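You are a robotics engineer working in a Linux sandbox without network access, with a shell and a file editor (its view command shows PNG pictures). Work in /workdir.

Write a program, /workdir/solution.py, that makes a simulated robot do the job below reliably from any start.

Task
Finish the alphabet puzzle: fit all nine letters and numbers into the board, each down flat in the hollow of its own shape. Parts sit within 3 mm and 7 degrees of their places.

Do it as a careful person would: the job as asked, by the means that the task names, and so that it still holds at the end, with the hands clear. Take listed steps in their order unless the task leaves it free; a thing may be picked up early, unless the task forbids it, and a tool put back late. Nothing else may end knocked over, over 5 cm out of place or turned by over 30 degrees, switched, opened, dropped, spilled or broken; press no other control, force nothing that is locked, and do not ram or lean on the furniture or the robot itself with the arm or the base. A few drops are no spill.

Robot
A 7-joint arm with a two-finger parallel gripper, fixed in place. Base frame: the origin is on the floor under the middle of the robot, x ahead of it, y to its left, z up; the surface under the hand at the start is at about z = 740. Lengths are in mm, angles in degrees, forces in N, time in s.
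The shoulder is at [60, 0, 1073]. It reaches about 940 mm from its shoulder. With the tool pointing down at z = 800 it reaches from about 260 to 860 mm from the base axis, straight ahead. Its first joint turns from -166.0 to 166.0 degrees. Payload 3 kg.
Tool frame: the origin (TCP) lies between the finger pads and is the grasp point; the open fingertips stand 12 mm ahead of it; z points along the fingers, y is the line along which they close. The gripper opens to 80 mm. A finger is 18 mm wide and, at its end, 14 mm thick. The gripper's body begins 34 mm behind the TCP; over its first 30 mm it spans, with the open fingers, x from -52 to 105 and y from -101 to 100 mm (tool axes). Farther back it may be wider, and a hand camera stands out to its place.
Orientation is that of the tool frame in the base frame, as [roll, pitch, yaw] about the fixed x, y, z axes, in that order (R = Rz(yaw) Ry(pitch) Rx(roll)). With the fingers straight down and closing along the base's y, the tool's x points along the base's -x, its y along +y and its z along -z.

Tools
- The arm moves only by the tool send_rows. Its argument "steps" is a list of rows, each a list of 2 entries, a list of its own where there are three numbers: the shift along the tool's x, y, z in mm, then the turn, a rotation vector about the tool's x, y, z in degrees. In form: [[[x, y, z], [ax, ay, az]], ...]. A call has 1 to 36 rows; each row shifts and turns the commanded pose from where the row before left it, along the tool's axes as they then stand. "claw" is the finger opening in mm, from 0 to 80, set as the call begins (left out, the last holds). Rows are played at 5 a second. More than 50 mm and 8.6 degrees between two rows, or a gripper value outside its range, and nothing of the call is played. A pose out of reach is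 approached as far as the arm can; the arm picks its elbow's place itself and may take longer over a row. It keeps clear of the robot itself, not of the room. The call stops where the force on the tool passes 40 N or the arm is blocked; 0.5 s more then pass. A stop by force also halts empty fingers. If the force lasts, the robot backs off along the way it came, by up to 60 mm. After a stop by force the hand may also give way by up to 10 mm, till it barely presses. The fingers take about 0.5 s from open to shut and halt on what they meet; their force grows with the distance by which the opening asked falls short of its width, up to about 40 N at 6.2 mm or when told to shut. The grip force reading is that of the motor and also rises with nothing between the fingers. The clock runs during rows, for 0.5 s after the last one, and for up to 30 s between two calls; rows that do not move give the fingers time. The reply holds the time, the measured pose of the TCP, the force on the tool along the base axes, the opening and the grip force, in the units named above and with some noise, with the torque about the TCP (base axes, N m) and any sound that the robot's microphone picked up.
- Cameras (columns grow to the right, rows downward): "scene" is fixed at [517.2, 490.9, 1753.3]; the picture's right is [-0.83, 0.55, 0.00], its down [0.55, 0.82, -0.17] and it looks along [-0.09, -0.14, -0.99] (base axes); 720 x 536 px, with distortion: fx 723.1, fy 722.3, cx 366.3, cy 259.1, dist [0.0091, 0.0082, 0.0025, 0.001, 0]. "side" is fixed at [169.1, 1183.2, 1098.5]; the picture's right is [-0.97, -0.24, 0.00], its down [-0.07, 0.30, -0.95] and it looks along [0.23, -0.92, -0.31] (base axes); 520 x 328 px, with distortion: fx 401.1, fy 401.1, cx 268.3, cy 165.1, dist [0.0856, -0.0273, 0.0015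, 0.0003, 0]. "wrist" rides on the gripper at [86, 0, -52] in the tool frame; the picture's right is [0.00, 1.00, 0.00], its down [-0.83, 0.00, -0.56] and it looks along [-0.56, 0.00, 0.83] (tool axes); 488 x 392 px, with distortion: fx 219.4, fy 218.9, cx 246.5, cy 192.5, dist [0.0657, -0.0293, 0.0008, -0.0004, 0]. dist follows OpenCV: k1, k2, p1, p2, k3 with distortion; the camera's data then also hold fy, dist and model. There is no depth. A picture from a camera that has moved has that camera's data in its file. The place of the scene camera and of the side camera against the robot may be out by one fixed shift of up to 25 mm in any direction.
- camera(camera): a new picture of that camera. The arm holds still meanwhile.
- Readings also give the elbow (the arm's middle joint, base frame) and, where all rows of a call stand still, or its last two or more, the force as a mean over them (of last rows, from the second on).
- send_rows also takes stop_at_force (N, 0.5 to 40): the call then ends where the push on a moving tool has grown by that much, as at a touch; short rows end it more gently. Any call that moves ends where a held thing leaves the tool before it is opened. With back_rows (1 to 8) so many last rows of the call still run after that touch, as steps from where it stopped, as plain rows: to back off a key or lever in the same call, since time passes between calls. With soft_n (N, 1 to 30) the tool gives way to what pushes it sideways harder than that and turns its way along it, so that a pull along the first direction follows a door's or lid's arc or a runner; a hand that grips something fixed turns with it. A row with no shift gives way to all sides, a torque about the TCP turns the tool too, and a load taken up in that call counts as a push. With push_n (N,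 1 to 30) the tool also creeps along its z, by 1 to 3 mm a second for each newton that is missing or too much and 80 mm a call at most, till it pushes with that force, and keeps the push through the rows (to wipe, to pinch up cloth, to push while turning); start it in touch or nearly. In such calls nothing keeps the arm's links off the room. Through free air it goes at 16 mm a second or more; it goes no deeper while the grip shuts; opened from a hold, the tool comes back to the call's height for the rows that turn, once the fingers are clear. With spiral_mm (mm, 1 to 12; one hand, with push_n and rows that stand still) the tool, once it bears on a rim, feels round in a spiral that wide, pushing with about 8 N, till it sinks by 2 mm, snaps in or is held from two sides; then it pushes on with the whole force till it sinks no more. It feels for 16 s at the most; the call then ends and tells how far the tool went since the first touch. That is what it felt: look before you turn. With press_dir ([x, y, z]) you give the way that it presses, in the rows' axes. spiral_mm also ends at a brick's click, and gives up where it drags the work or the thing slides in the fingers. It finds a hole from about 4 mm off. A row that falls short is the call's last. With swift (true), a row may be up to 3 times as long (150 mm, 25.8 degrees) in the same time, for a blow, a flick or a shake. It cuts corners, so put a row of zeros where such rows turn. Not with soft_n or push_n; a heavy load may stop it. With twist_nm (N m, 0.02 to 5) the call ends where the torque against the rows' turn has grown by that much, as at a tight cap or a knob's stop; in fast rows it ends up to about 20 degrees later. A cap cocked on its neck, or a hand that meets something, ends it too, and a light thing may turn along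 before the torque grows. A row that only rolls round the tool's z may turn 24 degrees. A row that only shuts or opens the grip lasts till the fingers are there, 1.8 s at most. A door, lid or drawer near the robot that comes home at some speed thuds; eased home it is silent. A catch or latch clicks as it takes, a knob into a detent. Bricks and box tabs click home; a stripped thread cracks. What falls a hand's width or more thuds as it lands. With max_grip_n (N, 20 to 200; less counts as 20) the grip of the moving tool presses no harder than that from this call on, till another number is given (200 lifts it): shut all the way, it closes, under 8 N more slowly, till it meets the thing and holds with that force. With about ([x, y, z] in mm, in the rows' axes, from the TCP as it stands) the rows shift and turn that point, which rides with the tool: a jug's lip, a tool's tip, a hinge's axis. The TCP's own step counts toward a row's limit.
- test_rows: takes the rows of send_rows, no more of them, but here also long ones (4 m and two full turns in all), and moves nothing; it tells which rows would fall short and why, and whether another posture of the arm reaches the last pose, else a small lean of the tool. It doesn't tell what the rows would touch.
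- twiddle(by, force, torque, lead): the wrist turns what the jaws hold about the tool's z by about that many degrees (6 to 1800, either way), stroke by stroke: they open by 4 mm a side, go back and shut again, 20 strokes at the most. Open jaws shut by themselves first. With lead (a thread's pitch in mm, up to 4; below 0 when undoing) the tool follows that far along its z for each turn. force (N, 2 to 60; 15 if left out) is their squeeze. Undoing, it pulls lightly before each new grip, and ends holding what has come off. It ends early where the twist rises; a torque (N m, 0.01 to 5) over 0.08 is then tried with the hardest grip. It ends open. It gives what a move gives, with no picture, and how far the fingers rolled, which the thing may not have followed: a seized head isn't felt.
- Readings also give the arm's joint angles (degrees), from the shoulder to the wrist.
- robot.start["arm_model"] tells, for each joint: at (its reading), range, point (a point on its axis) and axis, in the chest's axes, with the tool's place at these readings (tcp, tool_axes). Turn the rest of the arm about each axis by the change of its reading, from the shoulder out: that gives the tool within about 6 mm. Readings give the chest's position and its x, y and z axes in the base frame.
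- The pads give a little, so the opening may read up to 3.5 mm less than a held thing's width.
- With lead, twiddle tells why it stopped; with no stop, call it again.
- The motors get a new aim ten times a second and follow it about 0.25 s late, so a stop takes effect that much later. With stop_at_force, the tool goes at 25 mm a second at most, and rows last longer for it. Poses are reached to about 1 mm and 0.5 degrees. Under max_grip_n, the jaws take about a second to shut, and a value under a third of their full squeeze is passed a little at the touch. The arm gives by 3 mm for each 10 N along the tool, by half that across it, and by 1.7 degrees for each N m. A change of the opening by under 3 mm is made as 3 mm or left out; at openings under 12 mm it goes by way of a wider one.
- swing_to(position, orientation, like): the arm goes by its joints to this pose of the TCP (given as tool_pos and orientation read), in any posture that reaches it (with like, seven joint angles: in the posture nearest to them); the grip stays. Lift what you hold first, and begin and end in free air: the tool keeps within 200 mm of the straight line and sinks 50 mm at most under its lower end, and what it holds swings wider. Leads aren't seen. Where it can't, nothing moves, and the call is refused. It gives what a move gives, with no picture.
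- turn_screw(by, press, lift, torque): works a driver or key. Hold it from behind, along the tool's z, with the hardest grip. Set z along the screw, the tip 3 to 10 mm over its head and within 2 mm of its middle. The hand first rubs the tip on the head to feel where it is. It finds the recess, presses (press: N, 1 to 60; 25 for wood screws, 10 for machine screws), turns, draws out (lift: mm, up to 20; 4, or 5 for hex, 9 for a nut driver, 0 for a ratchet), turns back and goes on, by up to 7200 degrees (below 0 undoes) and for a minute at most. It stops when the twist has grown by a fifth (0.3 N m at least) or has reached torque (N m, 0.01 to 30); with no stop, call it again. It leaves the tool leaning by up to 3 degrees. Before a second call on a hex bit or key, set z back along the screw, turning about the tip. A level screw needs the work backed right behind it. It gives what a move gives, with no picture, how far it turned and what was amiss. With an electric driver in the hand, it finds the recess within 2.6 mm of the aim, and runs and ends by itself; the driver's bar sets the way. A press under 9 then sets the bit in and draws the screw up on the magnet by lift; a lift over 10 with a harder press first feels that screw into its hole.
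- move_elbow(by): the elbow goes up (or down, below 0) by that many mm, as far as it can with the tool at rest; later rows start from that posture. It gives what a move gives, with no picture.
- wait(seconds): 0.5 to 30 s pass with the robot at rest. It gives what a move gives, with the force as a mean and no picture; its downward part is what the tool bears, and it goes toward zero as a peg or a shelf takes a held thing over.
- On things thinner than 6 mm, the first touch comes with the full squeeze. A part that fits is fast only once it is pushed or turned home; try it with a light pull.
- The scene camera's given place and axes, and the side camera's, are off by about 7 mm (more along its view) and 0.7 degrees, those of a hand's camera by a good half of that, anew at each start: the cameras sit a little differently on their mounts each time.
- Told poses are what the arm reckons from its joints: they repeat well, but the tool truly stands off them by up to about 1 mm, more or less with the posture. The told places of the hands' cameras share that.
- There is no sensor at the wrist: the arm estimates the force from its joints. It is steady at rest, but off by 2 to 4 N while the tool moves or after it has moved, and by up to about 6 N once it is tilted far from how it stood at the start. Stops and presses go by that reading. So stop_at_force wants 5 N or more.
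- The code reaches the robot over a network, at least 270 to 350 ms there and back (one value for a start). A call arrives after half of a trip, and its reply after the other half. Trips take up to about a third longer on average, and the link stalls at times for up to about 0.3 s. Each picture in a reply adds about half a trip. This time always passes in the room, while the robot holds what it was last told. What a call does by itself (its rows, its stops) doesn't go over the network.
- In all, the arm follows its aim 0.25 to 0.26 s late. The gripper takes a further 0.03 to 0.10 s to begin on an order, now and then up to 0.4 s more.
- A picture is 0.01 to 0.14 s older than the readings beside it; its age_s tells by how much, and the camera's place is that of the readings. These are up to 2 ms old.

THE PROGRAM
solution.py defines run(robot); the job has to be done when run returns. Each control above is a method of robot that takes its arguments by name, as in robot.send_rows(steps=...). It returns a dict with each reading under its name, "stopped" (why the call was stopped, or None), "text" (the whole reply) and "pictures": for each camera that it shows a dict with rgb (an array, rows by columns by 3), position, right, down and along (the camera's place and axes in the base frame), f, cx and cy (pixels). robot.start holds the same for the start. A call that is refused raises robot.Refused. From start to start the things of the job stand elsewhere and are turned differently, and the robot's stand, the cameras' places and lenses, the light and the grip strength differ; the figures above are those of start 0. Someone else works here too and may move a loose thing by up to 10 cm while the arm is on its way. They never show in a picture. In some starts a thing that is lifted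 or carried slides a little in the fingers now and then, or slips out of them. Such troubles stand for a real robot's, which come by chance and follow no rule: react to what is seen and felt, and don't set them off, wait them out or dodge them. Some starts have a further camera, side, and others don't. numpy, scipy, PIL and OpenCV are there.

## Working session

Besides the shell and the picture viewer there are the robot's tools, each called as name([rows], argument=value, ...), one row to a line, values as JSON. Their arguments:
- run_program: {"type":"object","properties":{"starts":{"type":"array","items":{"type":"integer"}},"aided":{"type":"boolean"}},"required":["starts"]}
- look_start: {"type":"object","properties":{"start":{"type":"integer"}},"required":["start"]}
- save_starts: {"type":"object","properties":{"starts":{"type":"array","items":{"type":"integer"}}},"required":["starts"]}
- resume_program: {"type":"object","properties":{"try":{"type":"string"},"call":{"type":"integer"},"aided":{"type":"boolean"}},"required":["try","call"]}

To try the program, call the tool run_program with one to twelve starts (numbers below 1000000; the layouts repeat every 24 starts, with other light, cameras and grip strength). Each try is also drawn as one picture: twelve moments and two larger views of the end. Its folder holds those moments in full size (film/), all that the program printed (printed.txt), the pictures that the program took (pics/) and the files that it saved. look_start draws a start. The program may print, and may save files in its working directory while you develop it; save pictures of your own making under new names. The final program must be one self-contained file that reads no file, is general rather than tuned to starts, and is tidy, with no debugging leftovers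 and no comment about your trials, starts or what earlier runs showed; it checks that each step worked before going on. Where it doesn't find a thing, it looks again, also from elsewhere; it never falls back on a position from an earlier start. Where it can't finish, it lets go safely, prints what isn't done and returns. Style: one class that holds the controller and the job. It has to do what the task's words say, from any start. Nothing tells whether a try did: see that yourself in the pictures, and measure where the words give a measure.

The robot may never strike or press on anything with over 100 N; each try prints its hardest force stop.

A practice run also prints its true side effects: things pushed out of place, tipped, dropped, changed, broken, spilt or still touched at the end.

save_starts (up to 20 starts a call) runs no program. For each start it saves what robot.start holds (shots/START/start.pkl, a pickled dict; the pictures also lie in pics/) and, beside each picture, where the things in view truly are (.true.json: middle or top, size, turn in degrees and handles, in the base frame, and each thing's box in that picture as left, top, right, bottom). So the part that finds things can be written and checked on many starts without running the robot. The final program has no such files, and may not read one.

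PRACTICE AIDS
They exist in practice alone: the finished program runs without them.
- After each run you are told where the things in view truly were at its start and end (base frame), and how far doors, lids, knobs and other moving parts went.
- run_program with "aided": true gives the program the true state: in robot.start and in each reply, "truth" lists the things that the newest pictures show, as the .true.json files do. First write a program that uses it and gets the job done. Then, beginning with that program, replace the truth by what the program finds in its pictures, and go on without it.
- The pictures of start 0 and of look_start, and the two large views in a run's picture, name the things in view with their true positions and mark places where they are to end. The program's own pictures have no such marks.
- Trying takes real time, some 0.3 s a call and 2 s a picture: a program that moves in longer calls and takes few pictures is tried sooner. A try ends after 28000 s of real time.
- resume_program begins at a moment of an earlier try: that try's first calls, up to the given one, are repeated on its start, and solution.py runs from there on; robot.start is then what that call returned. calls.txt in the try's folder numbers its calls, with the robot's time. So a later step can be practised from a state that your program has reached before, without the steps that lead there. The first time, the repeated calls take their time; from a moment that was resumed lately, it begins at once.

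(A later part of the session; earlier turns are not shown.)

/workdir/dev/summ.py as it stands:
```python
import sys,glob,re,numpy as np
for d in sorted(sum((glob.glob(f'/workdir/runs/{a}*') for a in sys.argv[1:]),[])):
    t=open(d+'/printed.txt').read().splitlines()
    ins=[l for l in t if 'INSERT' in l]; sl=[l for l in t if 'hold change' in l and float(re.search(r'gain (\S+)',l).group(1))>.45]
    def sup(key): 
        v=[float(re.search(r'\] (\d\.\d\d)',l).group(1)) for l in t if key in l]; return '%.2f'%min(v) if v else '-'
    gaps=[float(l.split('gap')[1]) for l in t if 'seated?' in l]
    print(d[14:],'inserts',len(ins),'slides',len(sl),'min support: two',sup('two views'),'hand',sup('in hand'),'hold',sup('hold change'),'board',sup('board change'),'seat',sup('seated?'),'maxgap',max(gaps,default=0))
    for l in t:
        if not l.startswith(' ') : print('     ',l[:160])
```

run_program(starts=[10,11,19,22,8,1], aided=true)

```text
start 10: the program ran to its end; ended at 376 s after 196 calls; force stops 0; side effects: none; picture: runs/010_start10/film.png
truly, at the start (base frame, mm): puzzle board middle [408.0, 534.0, 747.0], turned -48.0 degrees; pink capital letter middle [601.0, 418.0, 753.0], turned -79.0 degrees; yellow capital letter middle [184.0, 660.0, 753.0], turned -35.0 degrees; green capital letter middle [262.0, 826.0, 753.0], turned 85.0 degrees; red small letter middle [594.0, 278.0, 753.0], turned 21.0 degrees; orange small letter middle [131.0, 736.0, 753.0], turned -105.0 degrees; blue small letter middle [529.0, 343.0, 753.0], turned -154.0 degrees; purple number middle [224.0, 744.0, 753.0], turned 20.0 degrees; blue number middle [668.0, 354.0, 753.0], turned -19.0 degrees; red number middle [315.0, 752.0, 753.0], turned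 -75.0 degrees; puzzle tray middle [604.0, 355.0, 746.0], turned -44.0 degrees
truly, at the end (base frame, mm): puzzle board middle [408.0, 534.0, 747.0], turned -48.0 degrees; pink capital letter middle [400.0, 643.0, 757.0], turned -47.0 degrees; yellow capital letter middle [460.0, 580.0, 757.0], turned -48.0 degrees; green capital letter middle [517.0, 518.0, 757.0], turned -48.0 degrees; red small letter middle [350.0, 597.0, 757.0], turned -47.0 degrees; orange small letter middle [408.0, 535.0, 757.0], turned -47.0 degrees; blue small letter middle [465.0, 471.0, 757.0], turned -48.0 degrees; purple number middle [299.0, 550.0, 757.0], turned -47.0 degrees; blue number middle [357.0, 487.0, 757.0], turned -47.0 degrees; red number middle [415.0, 423.0, 757.0], turned -47.0 degrees; puzzle tray middle [223.0, 744.0, 746.0], turned -55.0 degrees; puzzle tray middle [604.0, 355.0, 746.0], turned -44.0 degrees
s was asked; the commanded pose now lies on the row's line, as far along as the tool got [404.5, 415.0, 768.7] [0.6, 0.3, 1.4] 36.8
    INSERT (0, 0) [-0.03  0.43 -0.04 -0.2  -0.18 -0.09] [0.6, 0.3, 1.4]
    [pic 169]
    seated? 3 [-0.02  0.12 -0.14  0.37  0.12  0.16] 0.88 gap 0.35
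  piece Piece C t 316.7 [36.0, 27.6, 13.0, 128.1, -13.8, 25.8, 2.3]
    [pic 171]
    locate C ['0.94'] [260.64 826.39 743.3   -0.     0.    84.95]
    plan True (22, array([158.,  54.]), np.float64(9.4), np.float64(7.9), np.float64(52.9), array([-0.09,  1.84]), array([710., 660.]))
    [pic 173]
    two views [ 0.03  0.01 -0.06  0.    0.   -0.01] 0.93
    at grasp [ 0.54 -0.17 -0.5   0.08 -0.3   0.04]
    closed 51.6 52.93764368788891 33.0
    [pic 176]
    in hand [-0.16  0.19 -0.01  0.21  0.02  0.17] 0.87
    [pic 179]
    hold change [-0.2   0.03 -0.19  0.2   0.36  0.17] 0.95 gap 0.42 gain 0.14 51.6
    board change [ 0.55  0.15 -0.2  -0.    0.   -0.01] 1.00
    [pic 182]
    hold change [-0.24 -0.14 -0.32  0.68  1.89  1.81] 0.80 gap 1.58 gain 0.43 51.6
    board change [-0.03  0.04  0.19  0.   -0.    0.04] 1.00
    settle [ 0.89 -0.12 -0.39 -0.04  0.08  0.13]
    settle [-0.6  -0.12 -0.59 -0.04  0.08  0.13]
    settle [ 0.89 -0.12  0.31 -0.04  0.08  0.13]
    settle [-0.47 -0.11  0.01 -0.04  0.08 -0.37]
    settle [ 0.3  -0.04 -0.39 -0.11 -0.23 -0.13]
    stopped: stopped in row 13: the force on the tool changed by as much as was asked; the commanded pose now lies on the row's line, as far along as the tool got [517.0, 519.0, 771.9] [0.5, 0.5, 0.3] 51.6
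    INSERT (0, 0) [-0.2   0.61 -0.09 -0.03 -0.28 -0.09] [0.5, 0.5, 0.3]
    [pic 190]
    seated? C [0.86 0.17 0.18 0.15 0.58 0.29] 0.88 gap 1.19
  piece Last look t 359.2 [42.9, 55.4, 14.2, 73.6, -30.3, 70.2, -34.7]
    [pic 193]
    [pic 195]
    board change [ 0.57 -0.53 -0.14 -0.   -0.   -0.05] 1.00
    seated? c [-0.34  0.41  0.19 -0.7   0.3  -0.71] 0.92 gap 0.98
    seated? B [-0.71  0.56  0.06  0.08  0.01 -0.18] 0.86 gap 1.01
    seated? C [-0.36  0.84  0.27  0.05  0.54  0.2 ] 0.87 gap 1.01
    seated? A [-0.02 -0.53 -0.69 -0.61  1.48 -0.32] 0.95 gap 1.29
    seated? 2 [-0.82  0.51  0.01  0.1  -1.12  0.16] 0.84 gap 1.37
    seated? a [-1.28 -0.14 -0.24 -0.4   1.08  0.32] 0.76 gap 1.55
    seated? b [-0.89  0.9   0.07  0.34 -0.64  0.01] 0.79 gap 1.38
    seated? 3 [-0.48 -0.18  0.03  0.01 -2.06  0.3 ] 0.79 gap 1.37
    seated? 1 [-1.25  0.37  0.25  0.5  -0.77  0.14] 0.91 gap 1.66
All nine pieces lie in their hollows.

start 11: the program ran to its end; ended at 375 s after 204 calls; force stops 0; side effects: none; picture: runs/010_start11/film.png
truly, at the start (base frame, mm): puzzle board middle [397.0, 594.0, 747.0], turned -46.0 degrees; pink capital letter middle [563.0, 462.0, 753.0], turned -81.0 degrees; yellow capital letter middle [164.0, 671.0, 753.0], turned -25.0 degrees; green capital letter middle [212.0, 848.0, 753.0], turned 95.0 degrees; red small letter middle [551.0, 322.0, 753.0], turned 19.0 degrees; orange small letter middle [98.0, 737.0, 753.0], turned -95.0 degrees; blue small letter middle [488.0, 389.0, 753.0], turned -156.0 degrees; purple number middle [188.0, 761.0, 753.0], turned 30.0 degrees; blue number middle [627.0, 395.0, 753.0], turned -21.0 degrees; red number middle [277.0, 784.0, 753.0], turned -65.0 degrees;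 puzzle tray middle [563.0, 398.0, 746.0], turned -46.0 degrees
truly, at the end (base frame, mm): puzzle board middle [397.0, 594.0, 747.0], turned -46.0 degrees; pink capital letter middle [388.0, 704.0, 757.0], turned -46.0 degrees; yellow capital letter middle [448.0, 641.0, 757.0], turned -46.0 degrees; green capital letter middle [506.0, 581.0, 757.0], turned -46.0 degrees; red small letter middle [338.0, 656.0, 757.0], turned -46.0 degrees; orange small letter middle [397.0, 595.0, 757.0], turned -46.0 degrees; blue small letter middle [456.0, 533.0, 757.0], turned -46.0 degrees; purple number middle [289.0, 609.0, 757.0], turned -46.0 degrees; blue number middle [348.0, 547.0, 757.0], turned -46.0 degrees; red number middle [407.0, 485.0, 757.0], turned -46.0 degrees; puzzle tray middle [187.0, 760.0, 746.0], turned -45.0 degrees; puzzle tray middle [563.0, 398.0, 746.0], turned -46.0 degrees
-0.   -0.    0.02] 1.00
    settle [ 0.19 -0.82 -0.77 -0.29  0.12 -0.13]
    settle [-0.24 -0.1  -0.07  0.13 -0.27 -0.1 ]
    stopped: stopped in row 12: the force on the tool changed by as much as was asked; the commanded pose now lies on the row's line, as far along as the tool got [397.6, 474.8, 770.7] [-0.9, 1.2, 1.4] 36.5
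    INSERT (0, 0) [-0.19  0.41 -0.14 -0.19  0.15  0.37] [-0.9, 1.2, 1.4]
    [pic 176]
    seated? 3 [-0.1   0.22 -0.07  0.15  0.03  0.53] 0.86 gap 0.45
  piece Piece C t 314.7 [39.8, 31.1, 12.9, 124.4, -16.0, 18.0, 5.7]
    [pic 179]
    locate C ['0.90'] [211.21 848.62 744.41  -0.     0.    95.11]
    plan True (29, array([189.,  75.]), np.float64(3.5), np.float64(12.1), np.float64(53.9), array([ 3.02, -0.01]), array([707., 685.]))
    [pic 181]
    two views [-0.09 -0.12 -0.02  0.    0.    0.1 ] 0.90
    at grasp [ 0.07 -0.16 -0.14 -0.05 -0.2   0.09]
    closed 52.8 53.92899305898196 38.9
    [pic 184]
    in hand [-0.4   0.06 -0.08  0.01  0.02  0.2 ] 0.96
    [pic 187]
    hold change [-0.18  0.09 -0.19  0.09  0.48 -0.13] 0.92 gap 0.45 gain 0.14 52.8
    board change [ 0.92 -0.56 -0.21  0.    0.    0.02] 1.00
    [pic 190]
    hold change [-0.16  0.06 -0.19 -0.05  0.83 -0.21] 0.86 gap 0.55 gain 0.12 52.8
    board change [-0.13 -0.06  0.07  0.   -0.    0.  ] 1.00
    settle [-0.95  0.    0.58 -0.12 -0.    0.19]
    settle [ 0.75 -0.24  0.28 -0.12 -0.    0.19]
    settle [-0.54  0.58 -0.22 -0.12 -0.    0.19]
    settle [ 0.47 -0.22  0.38 -0.12  0.   -0.31]
    settle [ 0.26 -0.15 -0.42 -0.12  0.   -0.31]
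    INSERT (0, 0) [-0.99  0.51 -0.21  0.07  0.08  0.08] [0.1, -1.4, 3.6]
    [pic 198]
    seated? C [-0.18  0.41  0.5  -0.42 -0.05 -0.3 ] 0.90 gap 0.94
  piece Last look t 358.7 [50.5, 61.7, 13.1, 63.2, -41.0, 72.2, -50.8]
    [pic 201]
    [pic 203]
    board change [-0.43 -0.01 -0.07 -0.    0.    0.  ] 0.99
    seated? 1 [-1.07  0.3   0.49 -0.17 -0.04  0.17] 0.80 gap 1.28
    seated? B [-0.41 -0.21  0.1   0.44 -0.43 -0.08] 0.85 gap 0.73
    seated? a [-0.16 -0.43  0.39 -0.44  0.05 -0.11] 0.84 gap 0.73
    seated? A [-0.13 -0.73 -0.48  0.47  0.61  0.02] 0.85 gap 1.27
    seated? C [-0.73  0.3   0.14 -0.33  0.12 -0.4 ] 0.90 gap 1.02
    seated? 3 [-0.54  0.02  0.41  0.17  0.7   0.45] 0.76 gap 0.96
    seated? c [-0.49 -0.3   0.26 -0.55  0.4  -0.11] 0.87 gap 0.76
    seated? b [-0.32 -0.02  0.25  0.15 -0.37 -0.27] 0.80 gap 0.63
    seated? 2 [-0.89  0.06  0.39 -0.24  0.04  0.05] 0.85 gap 1.01
All nine pieces lie in their hollows.

start 19: the program ran to its end; ended at 374 s after 192 calls; force stops 0; side effects: none; picture: runs/010_start19/film.png
truly, at the start (base frame, mm): puzzle board middle [486.0, 548.0, 747.0], turned -44.0 degrees; pink capital letter middle [659.0, 416.0, 753.0], turned -80.0 degrees; yellow capital letter middle [270.0, 635.0, 753.0], turned -25.0 degrees; green capital letter middle [318.0, 813.0, 753.0], turned 95.0 degrees; red small letter middle [649.0, 277.0, 753.0], turned 20.0 degrees; orange small letter middle [204.0, 701.0, 753.0], turned -95.0 degrees; blue small letter middle [585.0, 343.0, 753.0], turned -155.0 degrees; purple number middle [294.0, 725.0, 753.0], turned 30.0 degrees; blue number middle [724.0, 351.0, 753.0], turned -20.0 degrees; red number middle [383.0, 749.0, 753.0], turned -65.0 degrees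; puzzle tray middle [660.0, 353.0, 746.0], turned -45.0 degrees
truly, at the end (base frame, mm): puzzle board middle [486.0, 548.0, 747.0], turned -44.0 degrees; pink capital letter middle [473.0, 658.0, 757.0], turned -44.0 degrees; yellow capital letter middle [535.0, 597.0, 757.0], turned -44.0 degrees; green capital letter middle [596.0, 537.0, 757.0], turned -44.0 degrees; red small letter middle [425.0, 607.0, 757.0], turned -44.0 degrees; orange small letter middle [486.0, 548.0, 757.0], turned -44.0 degrees; blue small letter middle [547.0, 489.0, 757.0], turned -44.0 degrees; purple number middle [377.0, 558.0, 757.0], turned -45.0 degrees; blue number middle [438.0, 498.0, 757.0], turned -45.0 degrees; red number middle [499.0, 438.0, 757.0], turned -44.0 degrees; puzzle tray middle [293.0, 725.0, 746.0], turned -45.0 degrees; puzzle tray middle [660.0, 353.0, 746.0], turned -45.0 degrees
-0.    0.   -0.03] 0.97
    settle [-0.05 -0.28  0.01 -0.06  0.11  0.12]
    stopped: stopped in row 13: the force on the tool changed by as much as was asked; the commanded pose now lies on the row's line, as far along as the tool got [490.5, 428.7, 770.9] [-0.6, 1.4, 2.3] 36.6
    INSERT (0, 0) [-0.26 -0.06  0.01 -0.06  0.11  0.12] [-0.6, 1.4, 2.3]
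    [pic 163]
    seated? 3 [-0.27  0.02  0.21  0.04  0.12  0.41] 0.81 gap 0.52
  piece Piece C t 309.1 [29.2, 34.1, 14.2, 118.9, -14.2, 20.9, -7.1]
    [pic 165]
    locate C ['0.87'] [318.13 812.87 743.39   0.     0.    95.02]
    plan True (29, array([197.,  84.]), np.float64(3.2), np.float64(12.6), np.float64(53.9), array([ 3.02, -0.01]), array([701., 696.]))
    [pic 167]
    two views [-0.04 -0.12 -0.06  0.    0.   -0.04] 0.89
    at grasp [ 0.37 -0.1   0.77 -0.04  0.   -0.1 ]
    closed 52.8 53.92899305898196 24.1
    [pic 170]
    in hand [-0.3  -0.3  -0.03  0.02  0.05 -0.03] 0.94
    [pic 173]
    hold change [-0.13  0.11 -0.12  0.2   0.42 -0.21] 0.80 gap 0.39 gain 0.11 52.8
    board change [ 0.47 -0.14 -0.19  0.    0.    0.06] 0.98
    [pic 176]
    hold change [-0.27  0.01 -0.34 -0.08  0.99  0.24] 0.84 gap 0.81 gain 0.17 52.8
    board change [-0.07 -0.11  0.1   0.   -0.    0.04] 0.88
    settle [-0.08  0.44 -0.05  0.04  0.39 -0.1 ]
    settle [ 0.27 -0.33  0.02 -0.1  -0.1  -0.15]
    settle [ 0.34 -0.26  0.22 -0.1  -0.1  -0.15]
    settle [ 0.09  0.66 -0.45  0.56  0.33 -0.12]
    settle [-0.79  0.28 -0.08 -0.1  -0.1   0.35]
    settle [ 0.41 -0.47 -0.08 -0.1  -0.1  -0.15]
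    INSERT (0, 0) [-0.11  0.01 -0.25 -0.06  0.3   0.35] [0.6, 2.8, 3.6]
    [pic 186]
    seated? C [ 0.52 -0.03  0.23 -1.3  -0.01  0.9 ] 0.91 gap 1.34
  piece Last look t 357.4 [44.6, 65.1, 11.2, 57.4, -41.3, 69.6, -60.7]
    [pic 189]
    [pic 191]
    board change [-0.6  -0.02  0.23  0.   -0.   -0.07] 1.00
    seated? B [ 0.32 -0.1   0.19  1.54 -2.74 -1.07] 0.88 gap 1.73
    seated? A [ 0.29  0.22 -0.2   0.5   0.57 -0.03] 0.74 gap 0.79
    seated? c [ 0.46 -0.    0.05 -0.32  0.95 -0.09] 0.92 gap 0.84
    seated? 3 [ 0.19 -0.47 -0.29 -0.37  0.22  0.87] 0.78 gap 0.88
    seated? 1 [ 0.48 -0.   -0.02  0.16  0.   -0.2 ] 0.81 gap 0.58
    seated? C [ 1.11  0.11  0.07 -0.2   0.08  0.15] 0.83 gap 1.23
    seated? b [ 0.76  0.23 -0.21 -0.4   0.94  0.21] 0.79 gap 1.26
    seated? 2 [ 0.13 -0.07 -0.09  0.01 -0.25 -0.17] 0.89 gap 0.24
    seated? a [ 0.55 -0.78 -0.08  0.19  0.13  0.22] 0.73 gap 1.10
All nine pieces lie in their hollows.

start 22: the program ran to its end; ended at 459 s after 223 calls; force stops 0; side effects: none; picture: runs/010_start22/film.png
truly, at the start (base frame, mm): puzzle board middle [388.0, 583.0, 747.0], turned -121.0 degrees; pink capital letter middle [561.0, 449.0, 753.0], turned -80.0 degrees; yellow capital letter middle [169.0, 676.0, 753.0], turned -25.0 degrees; green capital letter middle [216.0, 854.0, 753.0], turned 95.0 degrees; red small letter middle [551.0, 309.0, 753.0], turned 20.0 degrees; orange small letter middle [103.0, 742.0, 753.0], turned -95.0 degrees; blue small letter middle [487.0, 375.0, 753.0], turned -155.0 degrees; purple number middle [193.0, 766.0, 753.0], turned 30.0 degrees; blue number middle [626.0, 384.0, 753.0], turned -20.0 degrees; red number middle [281.0, 790.0, 753.0], turned -65.0 degrees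; puzzle tray middle [562.0, 385.0, 746.0], turned -45.0 degrees
truly, at the end (base frame, mm): puzzle board middle [388.0, 583.0, 747.0], turned -121.0 degrees; pink capital letter middle [492.0, 622.0, 757.0], turned -121.0 degrees; yellow capital letter middle [447.0, 548.0, 757.0], turned -121.0 degrees; green capital letter middle [404.0, 474.0, 757.0], turned -121.0 degrees; red small letter middle [433.0, 657.0, 757.0], turned -121.0 degrees; orange small letter middle [389.0, 583.0, 757.0], turned -121.0 degrees; blue small letter middle [344.0, 510.0, 757.0], turned -121.0 degrees; purple number middle [373.0, 691.0, 757.0], turned -121.0 degrees; blue number middle [329.0, 618.0, 757.0], turned -121.0 degrees; red number middle [286.0, 545.0, 757.0], turned -121.0 degrees; puzzle tray middle [192.0, 766.0, 746.0], turned -45.0 degrees; puzzle tray middle [563.0, 384.0, 746.0], turned -45.0 degrees
 0.12  0.36 -0.08 -0.    0.    0.  ] 1.00
    seated? c [ 0.31 -0.6   0.2   0.17 -0.13 -0.13] 0.87 gap 0.81
    seated? b [-0.08 -0.07  0.31  2.79  3.21 -1.74] 0.77 gap 3.07
    seated? C [ 0.4  -0.3   0.21  0.18  0.19  0.12] 0.83 gap 0.67
    seated? A [ 0.18 -0.36 -0.25  1.93  1.08 -1.38] 0.69 gap 2.13
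    seated? 1 [-0.15  0.22  0.09  0.29  0.07 -0.36] 0.85 gap 0.45
    seated? B [-0.38 -0.38 -0.24  1.03  1.44  0.25] 0.80 gap 1.22
    seated? a [-0.66 -0.56  0.06  0.2  -0.25  0.07] 0.88 gap 0.99
    seated? 3 [-1.23  0.57 -0.09  1.18  1.59  0.46] 0.79 gap 1.65
    seated? 2 [ 0.23 -0.16  0.17  1.22  0.17  0.48] 0.89 gap 0.96
    [pic 198]
    [pic 200]
    locate b ['0.84'] [ 390.84  581.85  744.67   -0.      0.   -120.63]
    [pic 202]
    locate b ['0.67', '0.78', '0.67'] [ 390.03  583.19  747.6     3.79   -0.13 -121.38]
    plan True (0, array([87., 88.]), np.float64(28.0), np.float64(-1.3), np.float64(39.0), array([-0., -8.]), array([581., 589.]))
    [pic 204]
    two views [ 0.59 -0.38  0.06 -1.62 -2.66  0.01] 0.64
    at grasp [ 0.32 -0.48  0.22  0.2   0.2  -0.01]
    closed 38.1 38.99416576940813 33.3
    [pic 207]
    in hand [-0.36 -0.18  0.17 -0.41  0.04 -0.05] 0.93
    [pic 210]
    hold change [-0.02 -0.42  0.    0.83 -0.18 -0.12] 1.00 gap 0.80 gain 0.57 38.1
    board change [-0.03 -0.3  -0.08  0.   -0.   -0.15] 0.98
    [pic 213]
    hold change [-0.02  0.11  0.08  0.19  0.19 -0.06] 0.90 gap 0.26 gain 0.05 38.1
    board change [-0.17 -0.14  0.16 -0.    0.    0.02] 0.97
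    settle [ 0.11  0.07 -0.27  0.11 -0.18 -0.05]
    INSERT (0, 0) [ 0.04  0.13 -0.09 -0.09  0.12 -0.15] [1.3, -2.1, 2.9]
    [pic 217]
    seated? b [-0.1  -0.54 -1.35 -2.27  0.38  0.32] 0.73 gap 2.43
  piece Last look t 443.3 [32.6, 49.0, 32.1, 96.9, -34.8, 43.8, -67.8]
    [pic 220]
    [pic 222]
    board change [0.15 0.11 0.14 0.   0.   0.06] 0.98
    seated? c [ 0.14 -0.22  0.12  0.3   0.17 -0.04] 0.89 gap 0.44
    seated? b [ 0.15  0.6  -0.11  0.97  2.76  0.1 ] 0.63 gap 1.65
    seated? C [ 0.16  0.11  0.09 -0.34 -0.3  -0.16] 0.82 gap 0.35
    seated? A [ 0.14 -0.91 -1.52 -2.31 -1.81  0.14] 0.75 gap 2.84
    seated? 1 [-0.08  0.32  0.11 -0.16  0.11 -0.04] 0.85 gap 0.44
    seated? B [-0.44 -0.33 -0.18  1.97  0.03  0.68] 0.74 gap 1.58
    seated? a [-0.84 -0.16  0.13  0.62 -0.16  0.11] 0.93 gap 1.06
    seated? 3 [-1.2   0.7   0.27  1.42  1.05  1.33] 0.75 gap 2.16
    seated? 2 [ 0.29  0.1   0.15  1.27 -0.43  0.55] 0.83 gap 0.82
All nine pieces lie in their hollows.

start 8: the program ran to its end; ended at 518 s after 273 calls; force stops 0; side effects: none; picture: runs/010_start8/film.png
truly, at the start (base frame, mm): puzzle board middle [572.0, 488.0, 747.0], turned -130.0 degrees; pink capital letter middle [730.0, 352.0, 753.0], turned -76.0 degrees; yellow capital letter middle [323.0, 580.0, 753.0], turned -37.0 degrees; green capital letter middle [407.0, 743.0, 753.0], turned 83.0 degrees; red small letter middle [729.0, 212.0, 753.0], turned 24.0 degrees; orange small letter middle [273.0, 658.0, 753.0], turned -107.0 degrees; blue small letter middle [661.0, 273.0, 753.0], turned -151.0 degrees; purple number middle [366.0, 662.0, 753.0], turned 18.0 degrees; blue number middle [799.0, 291.0, 753.0], turned -16.0 degrees; red number middle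 [457.0, 666.0, 753.0], turned -77.0 degrees
truly, at the end (base frame, mm): puzzle board middle [572.0, 488.0, 747.0], turned -130.0 degrees; pink capital letter middle [680.0, 510.0, 757.0], turned -131.0 degrees; yellow capital letter middle [625.0, 444.0, 757.0], turned -130.0 degrees; green capital letter middle [569.0, 379.0, 757.0], turned -130.0 degrees; red small letter middle [627.0, 554.0, 757.0], turned -130.0 degrees; orange small letter middle [573.0, 488.0, 757.0], turned -131.0 degrees; blue small letter middle [517.0, 423.0, 757.0], turned -131.0 degrees; purple number middle [575.0, 598.0, 757.0], turned -130.0 degrees; blue number middle [519.0, 533.0, 757.0], turned -130.0 degrees; red number middle [464.0, 468.0, 757.0], turned -130.0 degrees; puzzle tray middle [365.0, 662.0, 746.0], turned -57.0 degrees; puzzle tray middle [735.0, 289.0, 746.0], turned -41.0 degrees
0.13]
    settle [ 0.13 -0.06 -0.46 -0.08 -0.11  0.13]
    INSERT (0, 0) [-0.48  0.21  0.06  0.16  0.06  0.03] [0.1, 1.1, 5.9]
    [pic 257]
    seated? 1 [-0.09  0.25 -0.22 -0.02 -0.23  0.39] 0.94 gap 0.49
  piece Last look t 469.6 [59.9, 69.4, -20.0, 51.0, 20.7, 62.1, -43.2]
    [pic 260]
    [pic 262]
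    board change [ 0.76  0.65 -0.51  0.   -0.   -0.01] 0.99
    seated? 2 [-0.6  -1.48  0.31 -0.11  0.1  -0.05] 0.90 gap 1.65
    seated? A [-0.38 -1.61  0.24 -1.08 -0.09 -0.52] 0.87 gap 2.05
    seated? a [ 0.09 -1.09  0.19 -2.   -0.25  0.28] 0.91 gap 1.39
    seated? B [-0.8  -0.97  0.57 -1.55 -0.34  0.58] 0.90 gap 1.72
    seated? C [-0.7  -0.97  0.89  0.5   0.38  0.69] 0.67 gap 1.92
    seated? 3 [-0.19  0.38 -1.14  2.65 -1.99  1.85] 0.50 gap 2.86
    seated? c [ 0.26 -0.62  0.27  0.18 -1.11 -0.32] 0.84 gap 1.01
    seated? 1 [ 0.04 -0.34  0.02 -0.21 -1.09  0.41] 0.84 gap 0.67
    seated? b [-0.34 -0.25  0.09 -1.04  1.63 -0.07] 0.83 gap 1.13
  piece Piece 3 t 482.1 [82.1, 50.3, -42.7, 88.7, 38.8, 56.3, 64.1]
    [pic 265]
    [pic 267]
    board change [ 0.02  0.2  -0.08 -0.   -0.    0.  ] 1.00
    seated? 2 [-0.54 -1.51  0.32 -0.23 -0.08 -0.04] 0.91 gap 1.68
    seated? A [-0.19 -1.9   0.3  -1.02 -0.29 -0.39] 0.85 gap 2.25
    seated? a [ 0.1  -1.28  0.28 -1.44 -0.23  0.57] 0.91 gap 1.55
    seated? B [-0.77 -1.33  0.45 -0.53  0.02 -0.22] 0.86 gap 1.76
    seated? C [-0.43 -1.33  0.74  0.6  -0.01  0.87] 0.67 gap 2.11
    seated? 3 [-0.4   0.14 -0.95  1.93 -2.02  0.97] 0.56 gap 2.45
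    seated? c [ 0.22 -0.81  0.39 -0.03 -0.69 -0.6 ] 0.82 gap 1.20
    seated? 1 [ 0.02 -0.41  0.04 -0.42 -1.03  0.51] 0.87 gap 0.73
    seated? b [-0.13 -0.42  0.04 -1.15  1.93 -0.31] 0.84 gap 1.22
  piece Last look t 498.2 [82.2, 50.3, -43.0, 88.7, 38.7, 56.8, 64.3]
    [pic 270]
    [pic 272]
    board change [ 0.04 -0.08  0.17  0.    0.   -0.01] 1.00
    seated? 2 [-0.64 -1.37  0.31 -0.14  0.22  0.12] 0.91 gap 1.60
    seated? A [-0.25 -1.74  0.14 -1.28 -0.16 -0.43] 0.85 gap 2.10
    seated? a [ 0.01 -1.05  0.17 -1.51 -0.07  0.5 ] 0.92 gap 1.29
    seated? B [-0.72 -1.01  0.43 -0.75 -0.31  0.29] 0.82 gap 1.42
    seated? C [-0.37 -1.34  0.28  0.43 -0.48  0.94] 0.62 gap 1.94
    seated? 3 [-0.65 -0.16 -0.27  1.   -1.19  0.59] 0.61 gap 1.43
    seated? c [ 0.14 -0.58  0.35  0.25 -0.68 -0.3 ] 0.82 gap 0.96
    seated? 1 [-0.09 -0.29 -0.07 -0.34 -0.75  0.44] 0.88 gap 0.66
    seated? b [-0.09 -0.2   0.13 -0.69  1.19 -0.34] 0.89 gap 0.84
All nine pieces lie in their hollows.

start 1: the program ran to its end; ended at 413 s after 217 calls; force stops 0; side effects: none; picture: runs/010_start1/film.png
truly, at the start (base frame, mm): puzzle board middle [581.0, -11.0, 747.0], turned -85.0 degrees; pink capital letter middle [664.0, -229.0, 753.0], turned -125.0 degrees; yellow capital letter middle [540.0, 209.0, 753.0], turned -70.0 degrees; green capital letter middle [699.0, 300.0, 753.0], turned 50.0 degrees; red small letter middle [559.0, -321.0, 753.0], turned -25.0 degrees; orange small letter middle [540.0, 302.0, 753.0], turned -140.0 degrees; blue small letter middle [559.0, -229.0, 753.0], turned 160.0 degrees; purple number middle [621.0, 255.0, 753.0], turned -15.0 degrees; blue number middle [664.0, -321.0, 753.0], turned -65.0 degrees; red number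 middle [700.0, 209.0, 753.0], turned -110.0 degrees; puzzle tray middle [620.0, -275.0, 746.0], turned -90.0 degrees
truly, at the end (base frame, mm): puzzle board middle [581.0, -11.0, 747.0], turned -85.0 degrees; pink capital letter middle [641.0, 81.0, 757.0], turned -85.0 degrees; yellow capital letter middle [650.0, -5.0, 757.0], turned -85.0 degrees; green capital letter middle [656.0, -88.0, 757.0], turned -85.0 degrees; red small letter middle [573.0, 75.0, 757.0], turned -85.0 degrees; orange small letter middle [581.0, -10.0, 757.0], turned -85.0 degrees; blue small letter middle [588.0, -96.0, 757.0], turned -84.0 degrees; purple number middle [504.0, 68.0, 757.0], turned -86.0 degrees; blue number middle [511.0, -17.0, 757.0], turned -85.0 degrees; red number middle [519.0, -102.0, 757.0], turned -85.0 degrees; puzzle tray middle [620.0, 255.0, 746.0], turned -90.0 degrees; puzzle tray middle [620.0, -275.0, 746.0], turned -90.0 degrees
board change [ 0.05 -0.63  0.16  0.   -0.   -0.02] 0.98
    seated? 2 [-0.21 -0.57 -0.13  0.04 -0.51 -0.06] 0.94 gap 0.76
    seated? C [ 0.38  0.16  0.3  -0.04 -0.01 -1.19] 0.12 gap 0.99
    seated? a [ 0.21 -0.32  0.35 -0.56 -0.33 -0.25] 0.78 gap 0.76
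    seated? A [ 0.48  0.51 -1.48  0.03 -1.3  -0.76] 0.92 gap 2.21
    seated? 1 [ 0.49  0.02  0.27  1.1  -0.33 -1.5 ] 0.84 gap 1.44
    seated? B [ 0.1   0.32  0.11  0.37 -0.22  0.28] 0.86 gap 0.48
    seated? 3 [-0.24 -0.09 -0.71  0.44  0.73  0.31] 0.62 gap 1.07
    seated? b [ 0.2   0.38  0.07  0.74 -1.3  -0.51] 0.66 gap 0.86
    seated? c [0.88 0.03 0.68 0.73 2.07 0.57] 0.97 gap 2.04
    [pic 192]
    [pic 194]
    locate C ['0.89'] [ 666.91 -104.77  754.21   -0.     -0.    -89.47]
    [pic 196]
    locate C ['0.92'] [ 666.98 -104.56  754.57    0.     -0.    -89.43]
    plan True (0, array([-44., -41.]), np.float64(9.7), np.float64(0.3), np.float64(52.5), array([ 0.26, -2.06]), array([534., 522.]))
    [pic 198]
    two views [ 0.07 -0.05 -0.15 -0.    0.   -0.04] 0.92
    at grasp [ 0.24 -0.3  -0.28 -0.    0.1   0.14]
    closed 51.7 52.52532385100471 22.3
    [pic 201]
    in hand [ 0.12  0.39 -0.05  0.35 -0.04  0.2 ] 0.88
    [pic 204]
    hold change [-0.11 -0.14  0.14  0.04  0.22  0.27] 0.98 gap 0.37 gain 0.07 51.7
    board change [-0.17  0.36 -0.    0.   -0.    0.02] 1.00
    [pic 207]
    hold change [ 0.03 -0.08  0.04  0.04  0.09  0.25] 0.90 gap 0.22 gain 0.08 51.7
    board change [-0.05  0.18  0.14  0.   -0.    0.07] 1.00
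    settle [-0.23 -0.26 -0.67 -0.11  0.05 -0.06]
    INSERT (0, 0) [ 0.41  0.24 -0.06  0.03  0.03  0.04] [0.3, 0.2, 2.4]
    [pic 211]
    seated? C [-0.43 -0.35 -0.41  0.19 -0.01 -0.08] 0.89 gap 0.81
  piece Last look t 393.7 [9.0, 35.5, -17.2, 114.3, 18.6, 33.2, 28.1]
    [pic 214]
    [pic 216]
    board change [ 0.48 -0.56 -0.26 -0.    0.   -0.02] 0.98
    seated? 2 [-0.74 -0.52 -0.23  0.04 -0.81 -0.13] 0.95 gap 1.26
    seated? C [-0.72  0.01  0.22  0.37 -0.26 -0.31] 0.87 gap 0.96
    seated? a [-0.11  0.16 -0.07  1.    0.36  0.56] 0.87 gap 0.60
    seated? A [-0.94 -0.21  0.13  0.12  1.09 -0.05] 0.78 gap 1.11
    seated? 1 [ 0.07 -0.19 -0.03  0.85 -0.   -1.52] 0.85 gap 1.14
    seated? B [-0.21  0.1   0.08  0.26  0.9   0.1 ] 0.76 gap 0.56
    seated? 3 [-0.2  -0.06 -0.37  0.51 -0.4   0.09] 0.77 gap 0.77
    seated? b [-0.16  0.25  0.    0.6  -1.12 -0.54] 0.71 gap 0.99
    seated? c [ 0.33  0.01  0.02 -0.19  1.63 -0.74] 0.92 gap 1.16
All nine pieces lie in their hollows.
```

```bash
cd /workdir/dev; python summ.py 010
```

```text
010_start1 inserts 11 slides 5 min support: two 0.78 hand 0.88 hold 0.83 board 0.88 seat 0.12 maxgap 2.21
      Piece C: the arm was stopped (stopped in row 4: the held thing left the tool; the commanded pose is now the measured one)
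      All nine pieces lie in their hollows.
010_start10 inserts 9 slides 2 min support: two 0.74 hand 0.84 hold 0.80 board 0.91 seat 0.65 maxgap 1.66
      All nine pieces lie in their hollows.
010_start11 inserts 9 slides 0 min support: two 0.78 hand 0.92 hold 0.80 board 0.91 seat 0.76 maxgap 1.98
      Piece A: the arm was stopped (stopped in row 5: the held thing left the tool; the commanded pose is now the measured one)
      All nine pieces lie in their hollows.
010_start19 inserts 9 slides 0 min support: two 0.75 hand 0.89 hold 0.70 board 0.88 seat 0.73 maxgap 1.73
      All nine pieces lie in their hollows.
010_start22 inserts 10 slides 1 min support: two 0.64 hand 0.85 hold 0.63 board 0.91 seat 0.60 maxgap 3.25
      Piece C: it does not lie flat in its hollow
      All nine pieces lie in their hollows.
010_start8 inserts 9 slides 1 min support: two 0.74 hand 0.44 hold 0.91 board 0.94 seat 0.00 maxgap 2.86
      Piece 1: it does not sit in the fingers as it should
      Piece 1: it does not sit in the fingers as it should
      Piece 1: it does not sit in the fingers as it should
      Piece 1: it does not sit in the fingers as it should
      Piece 1: it does not sit in the fingers as it should
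      All nine pieces lie in their hollows.
```

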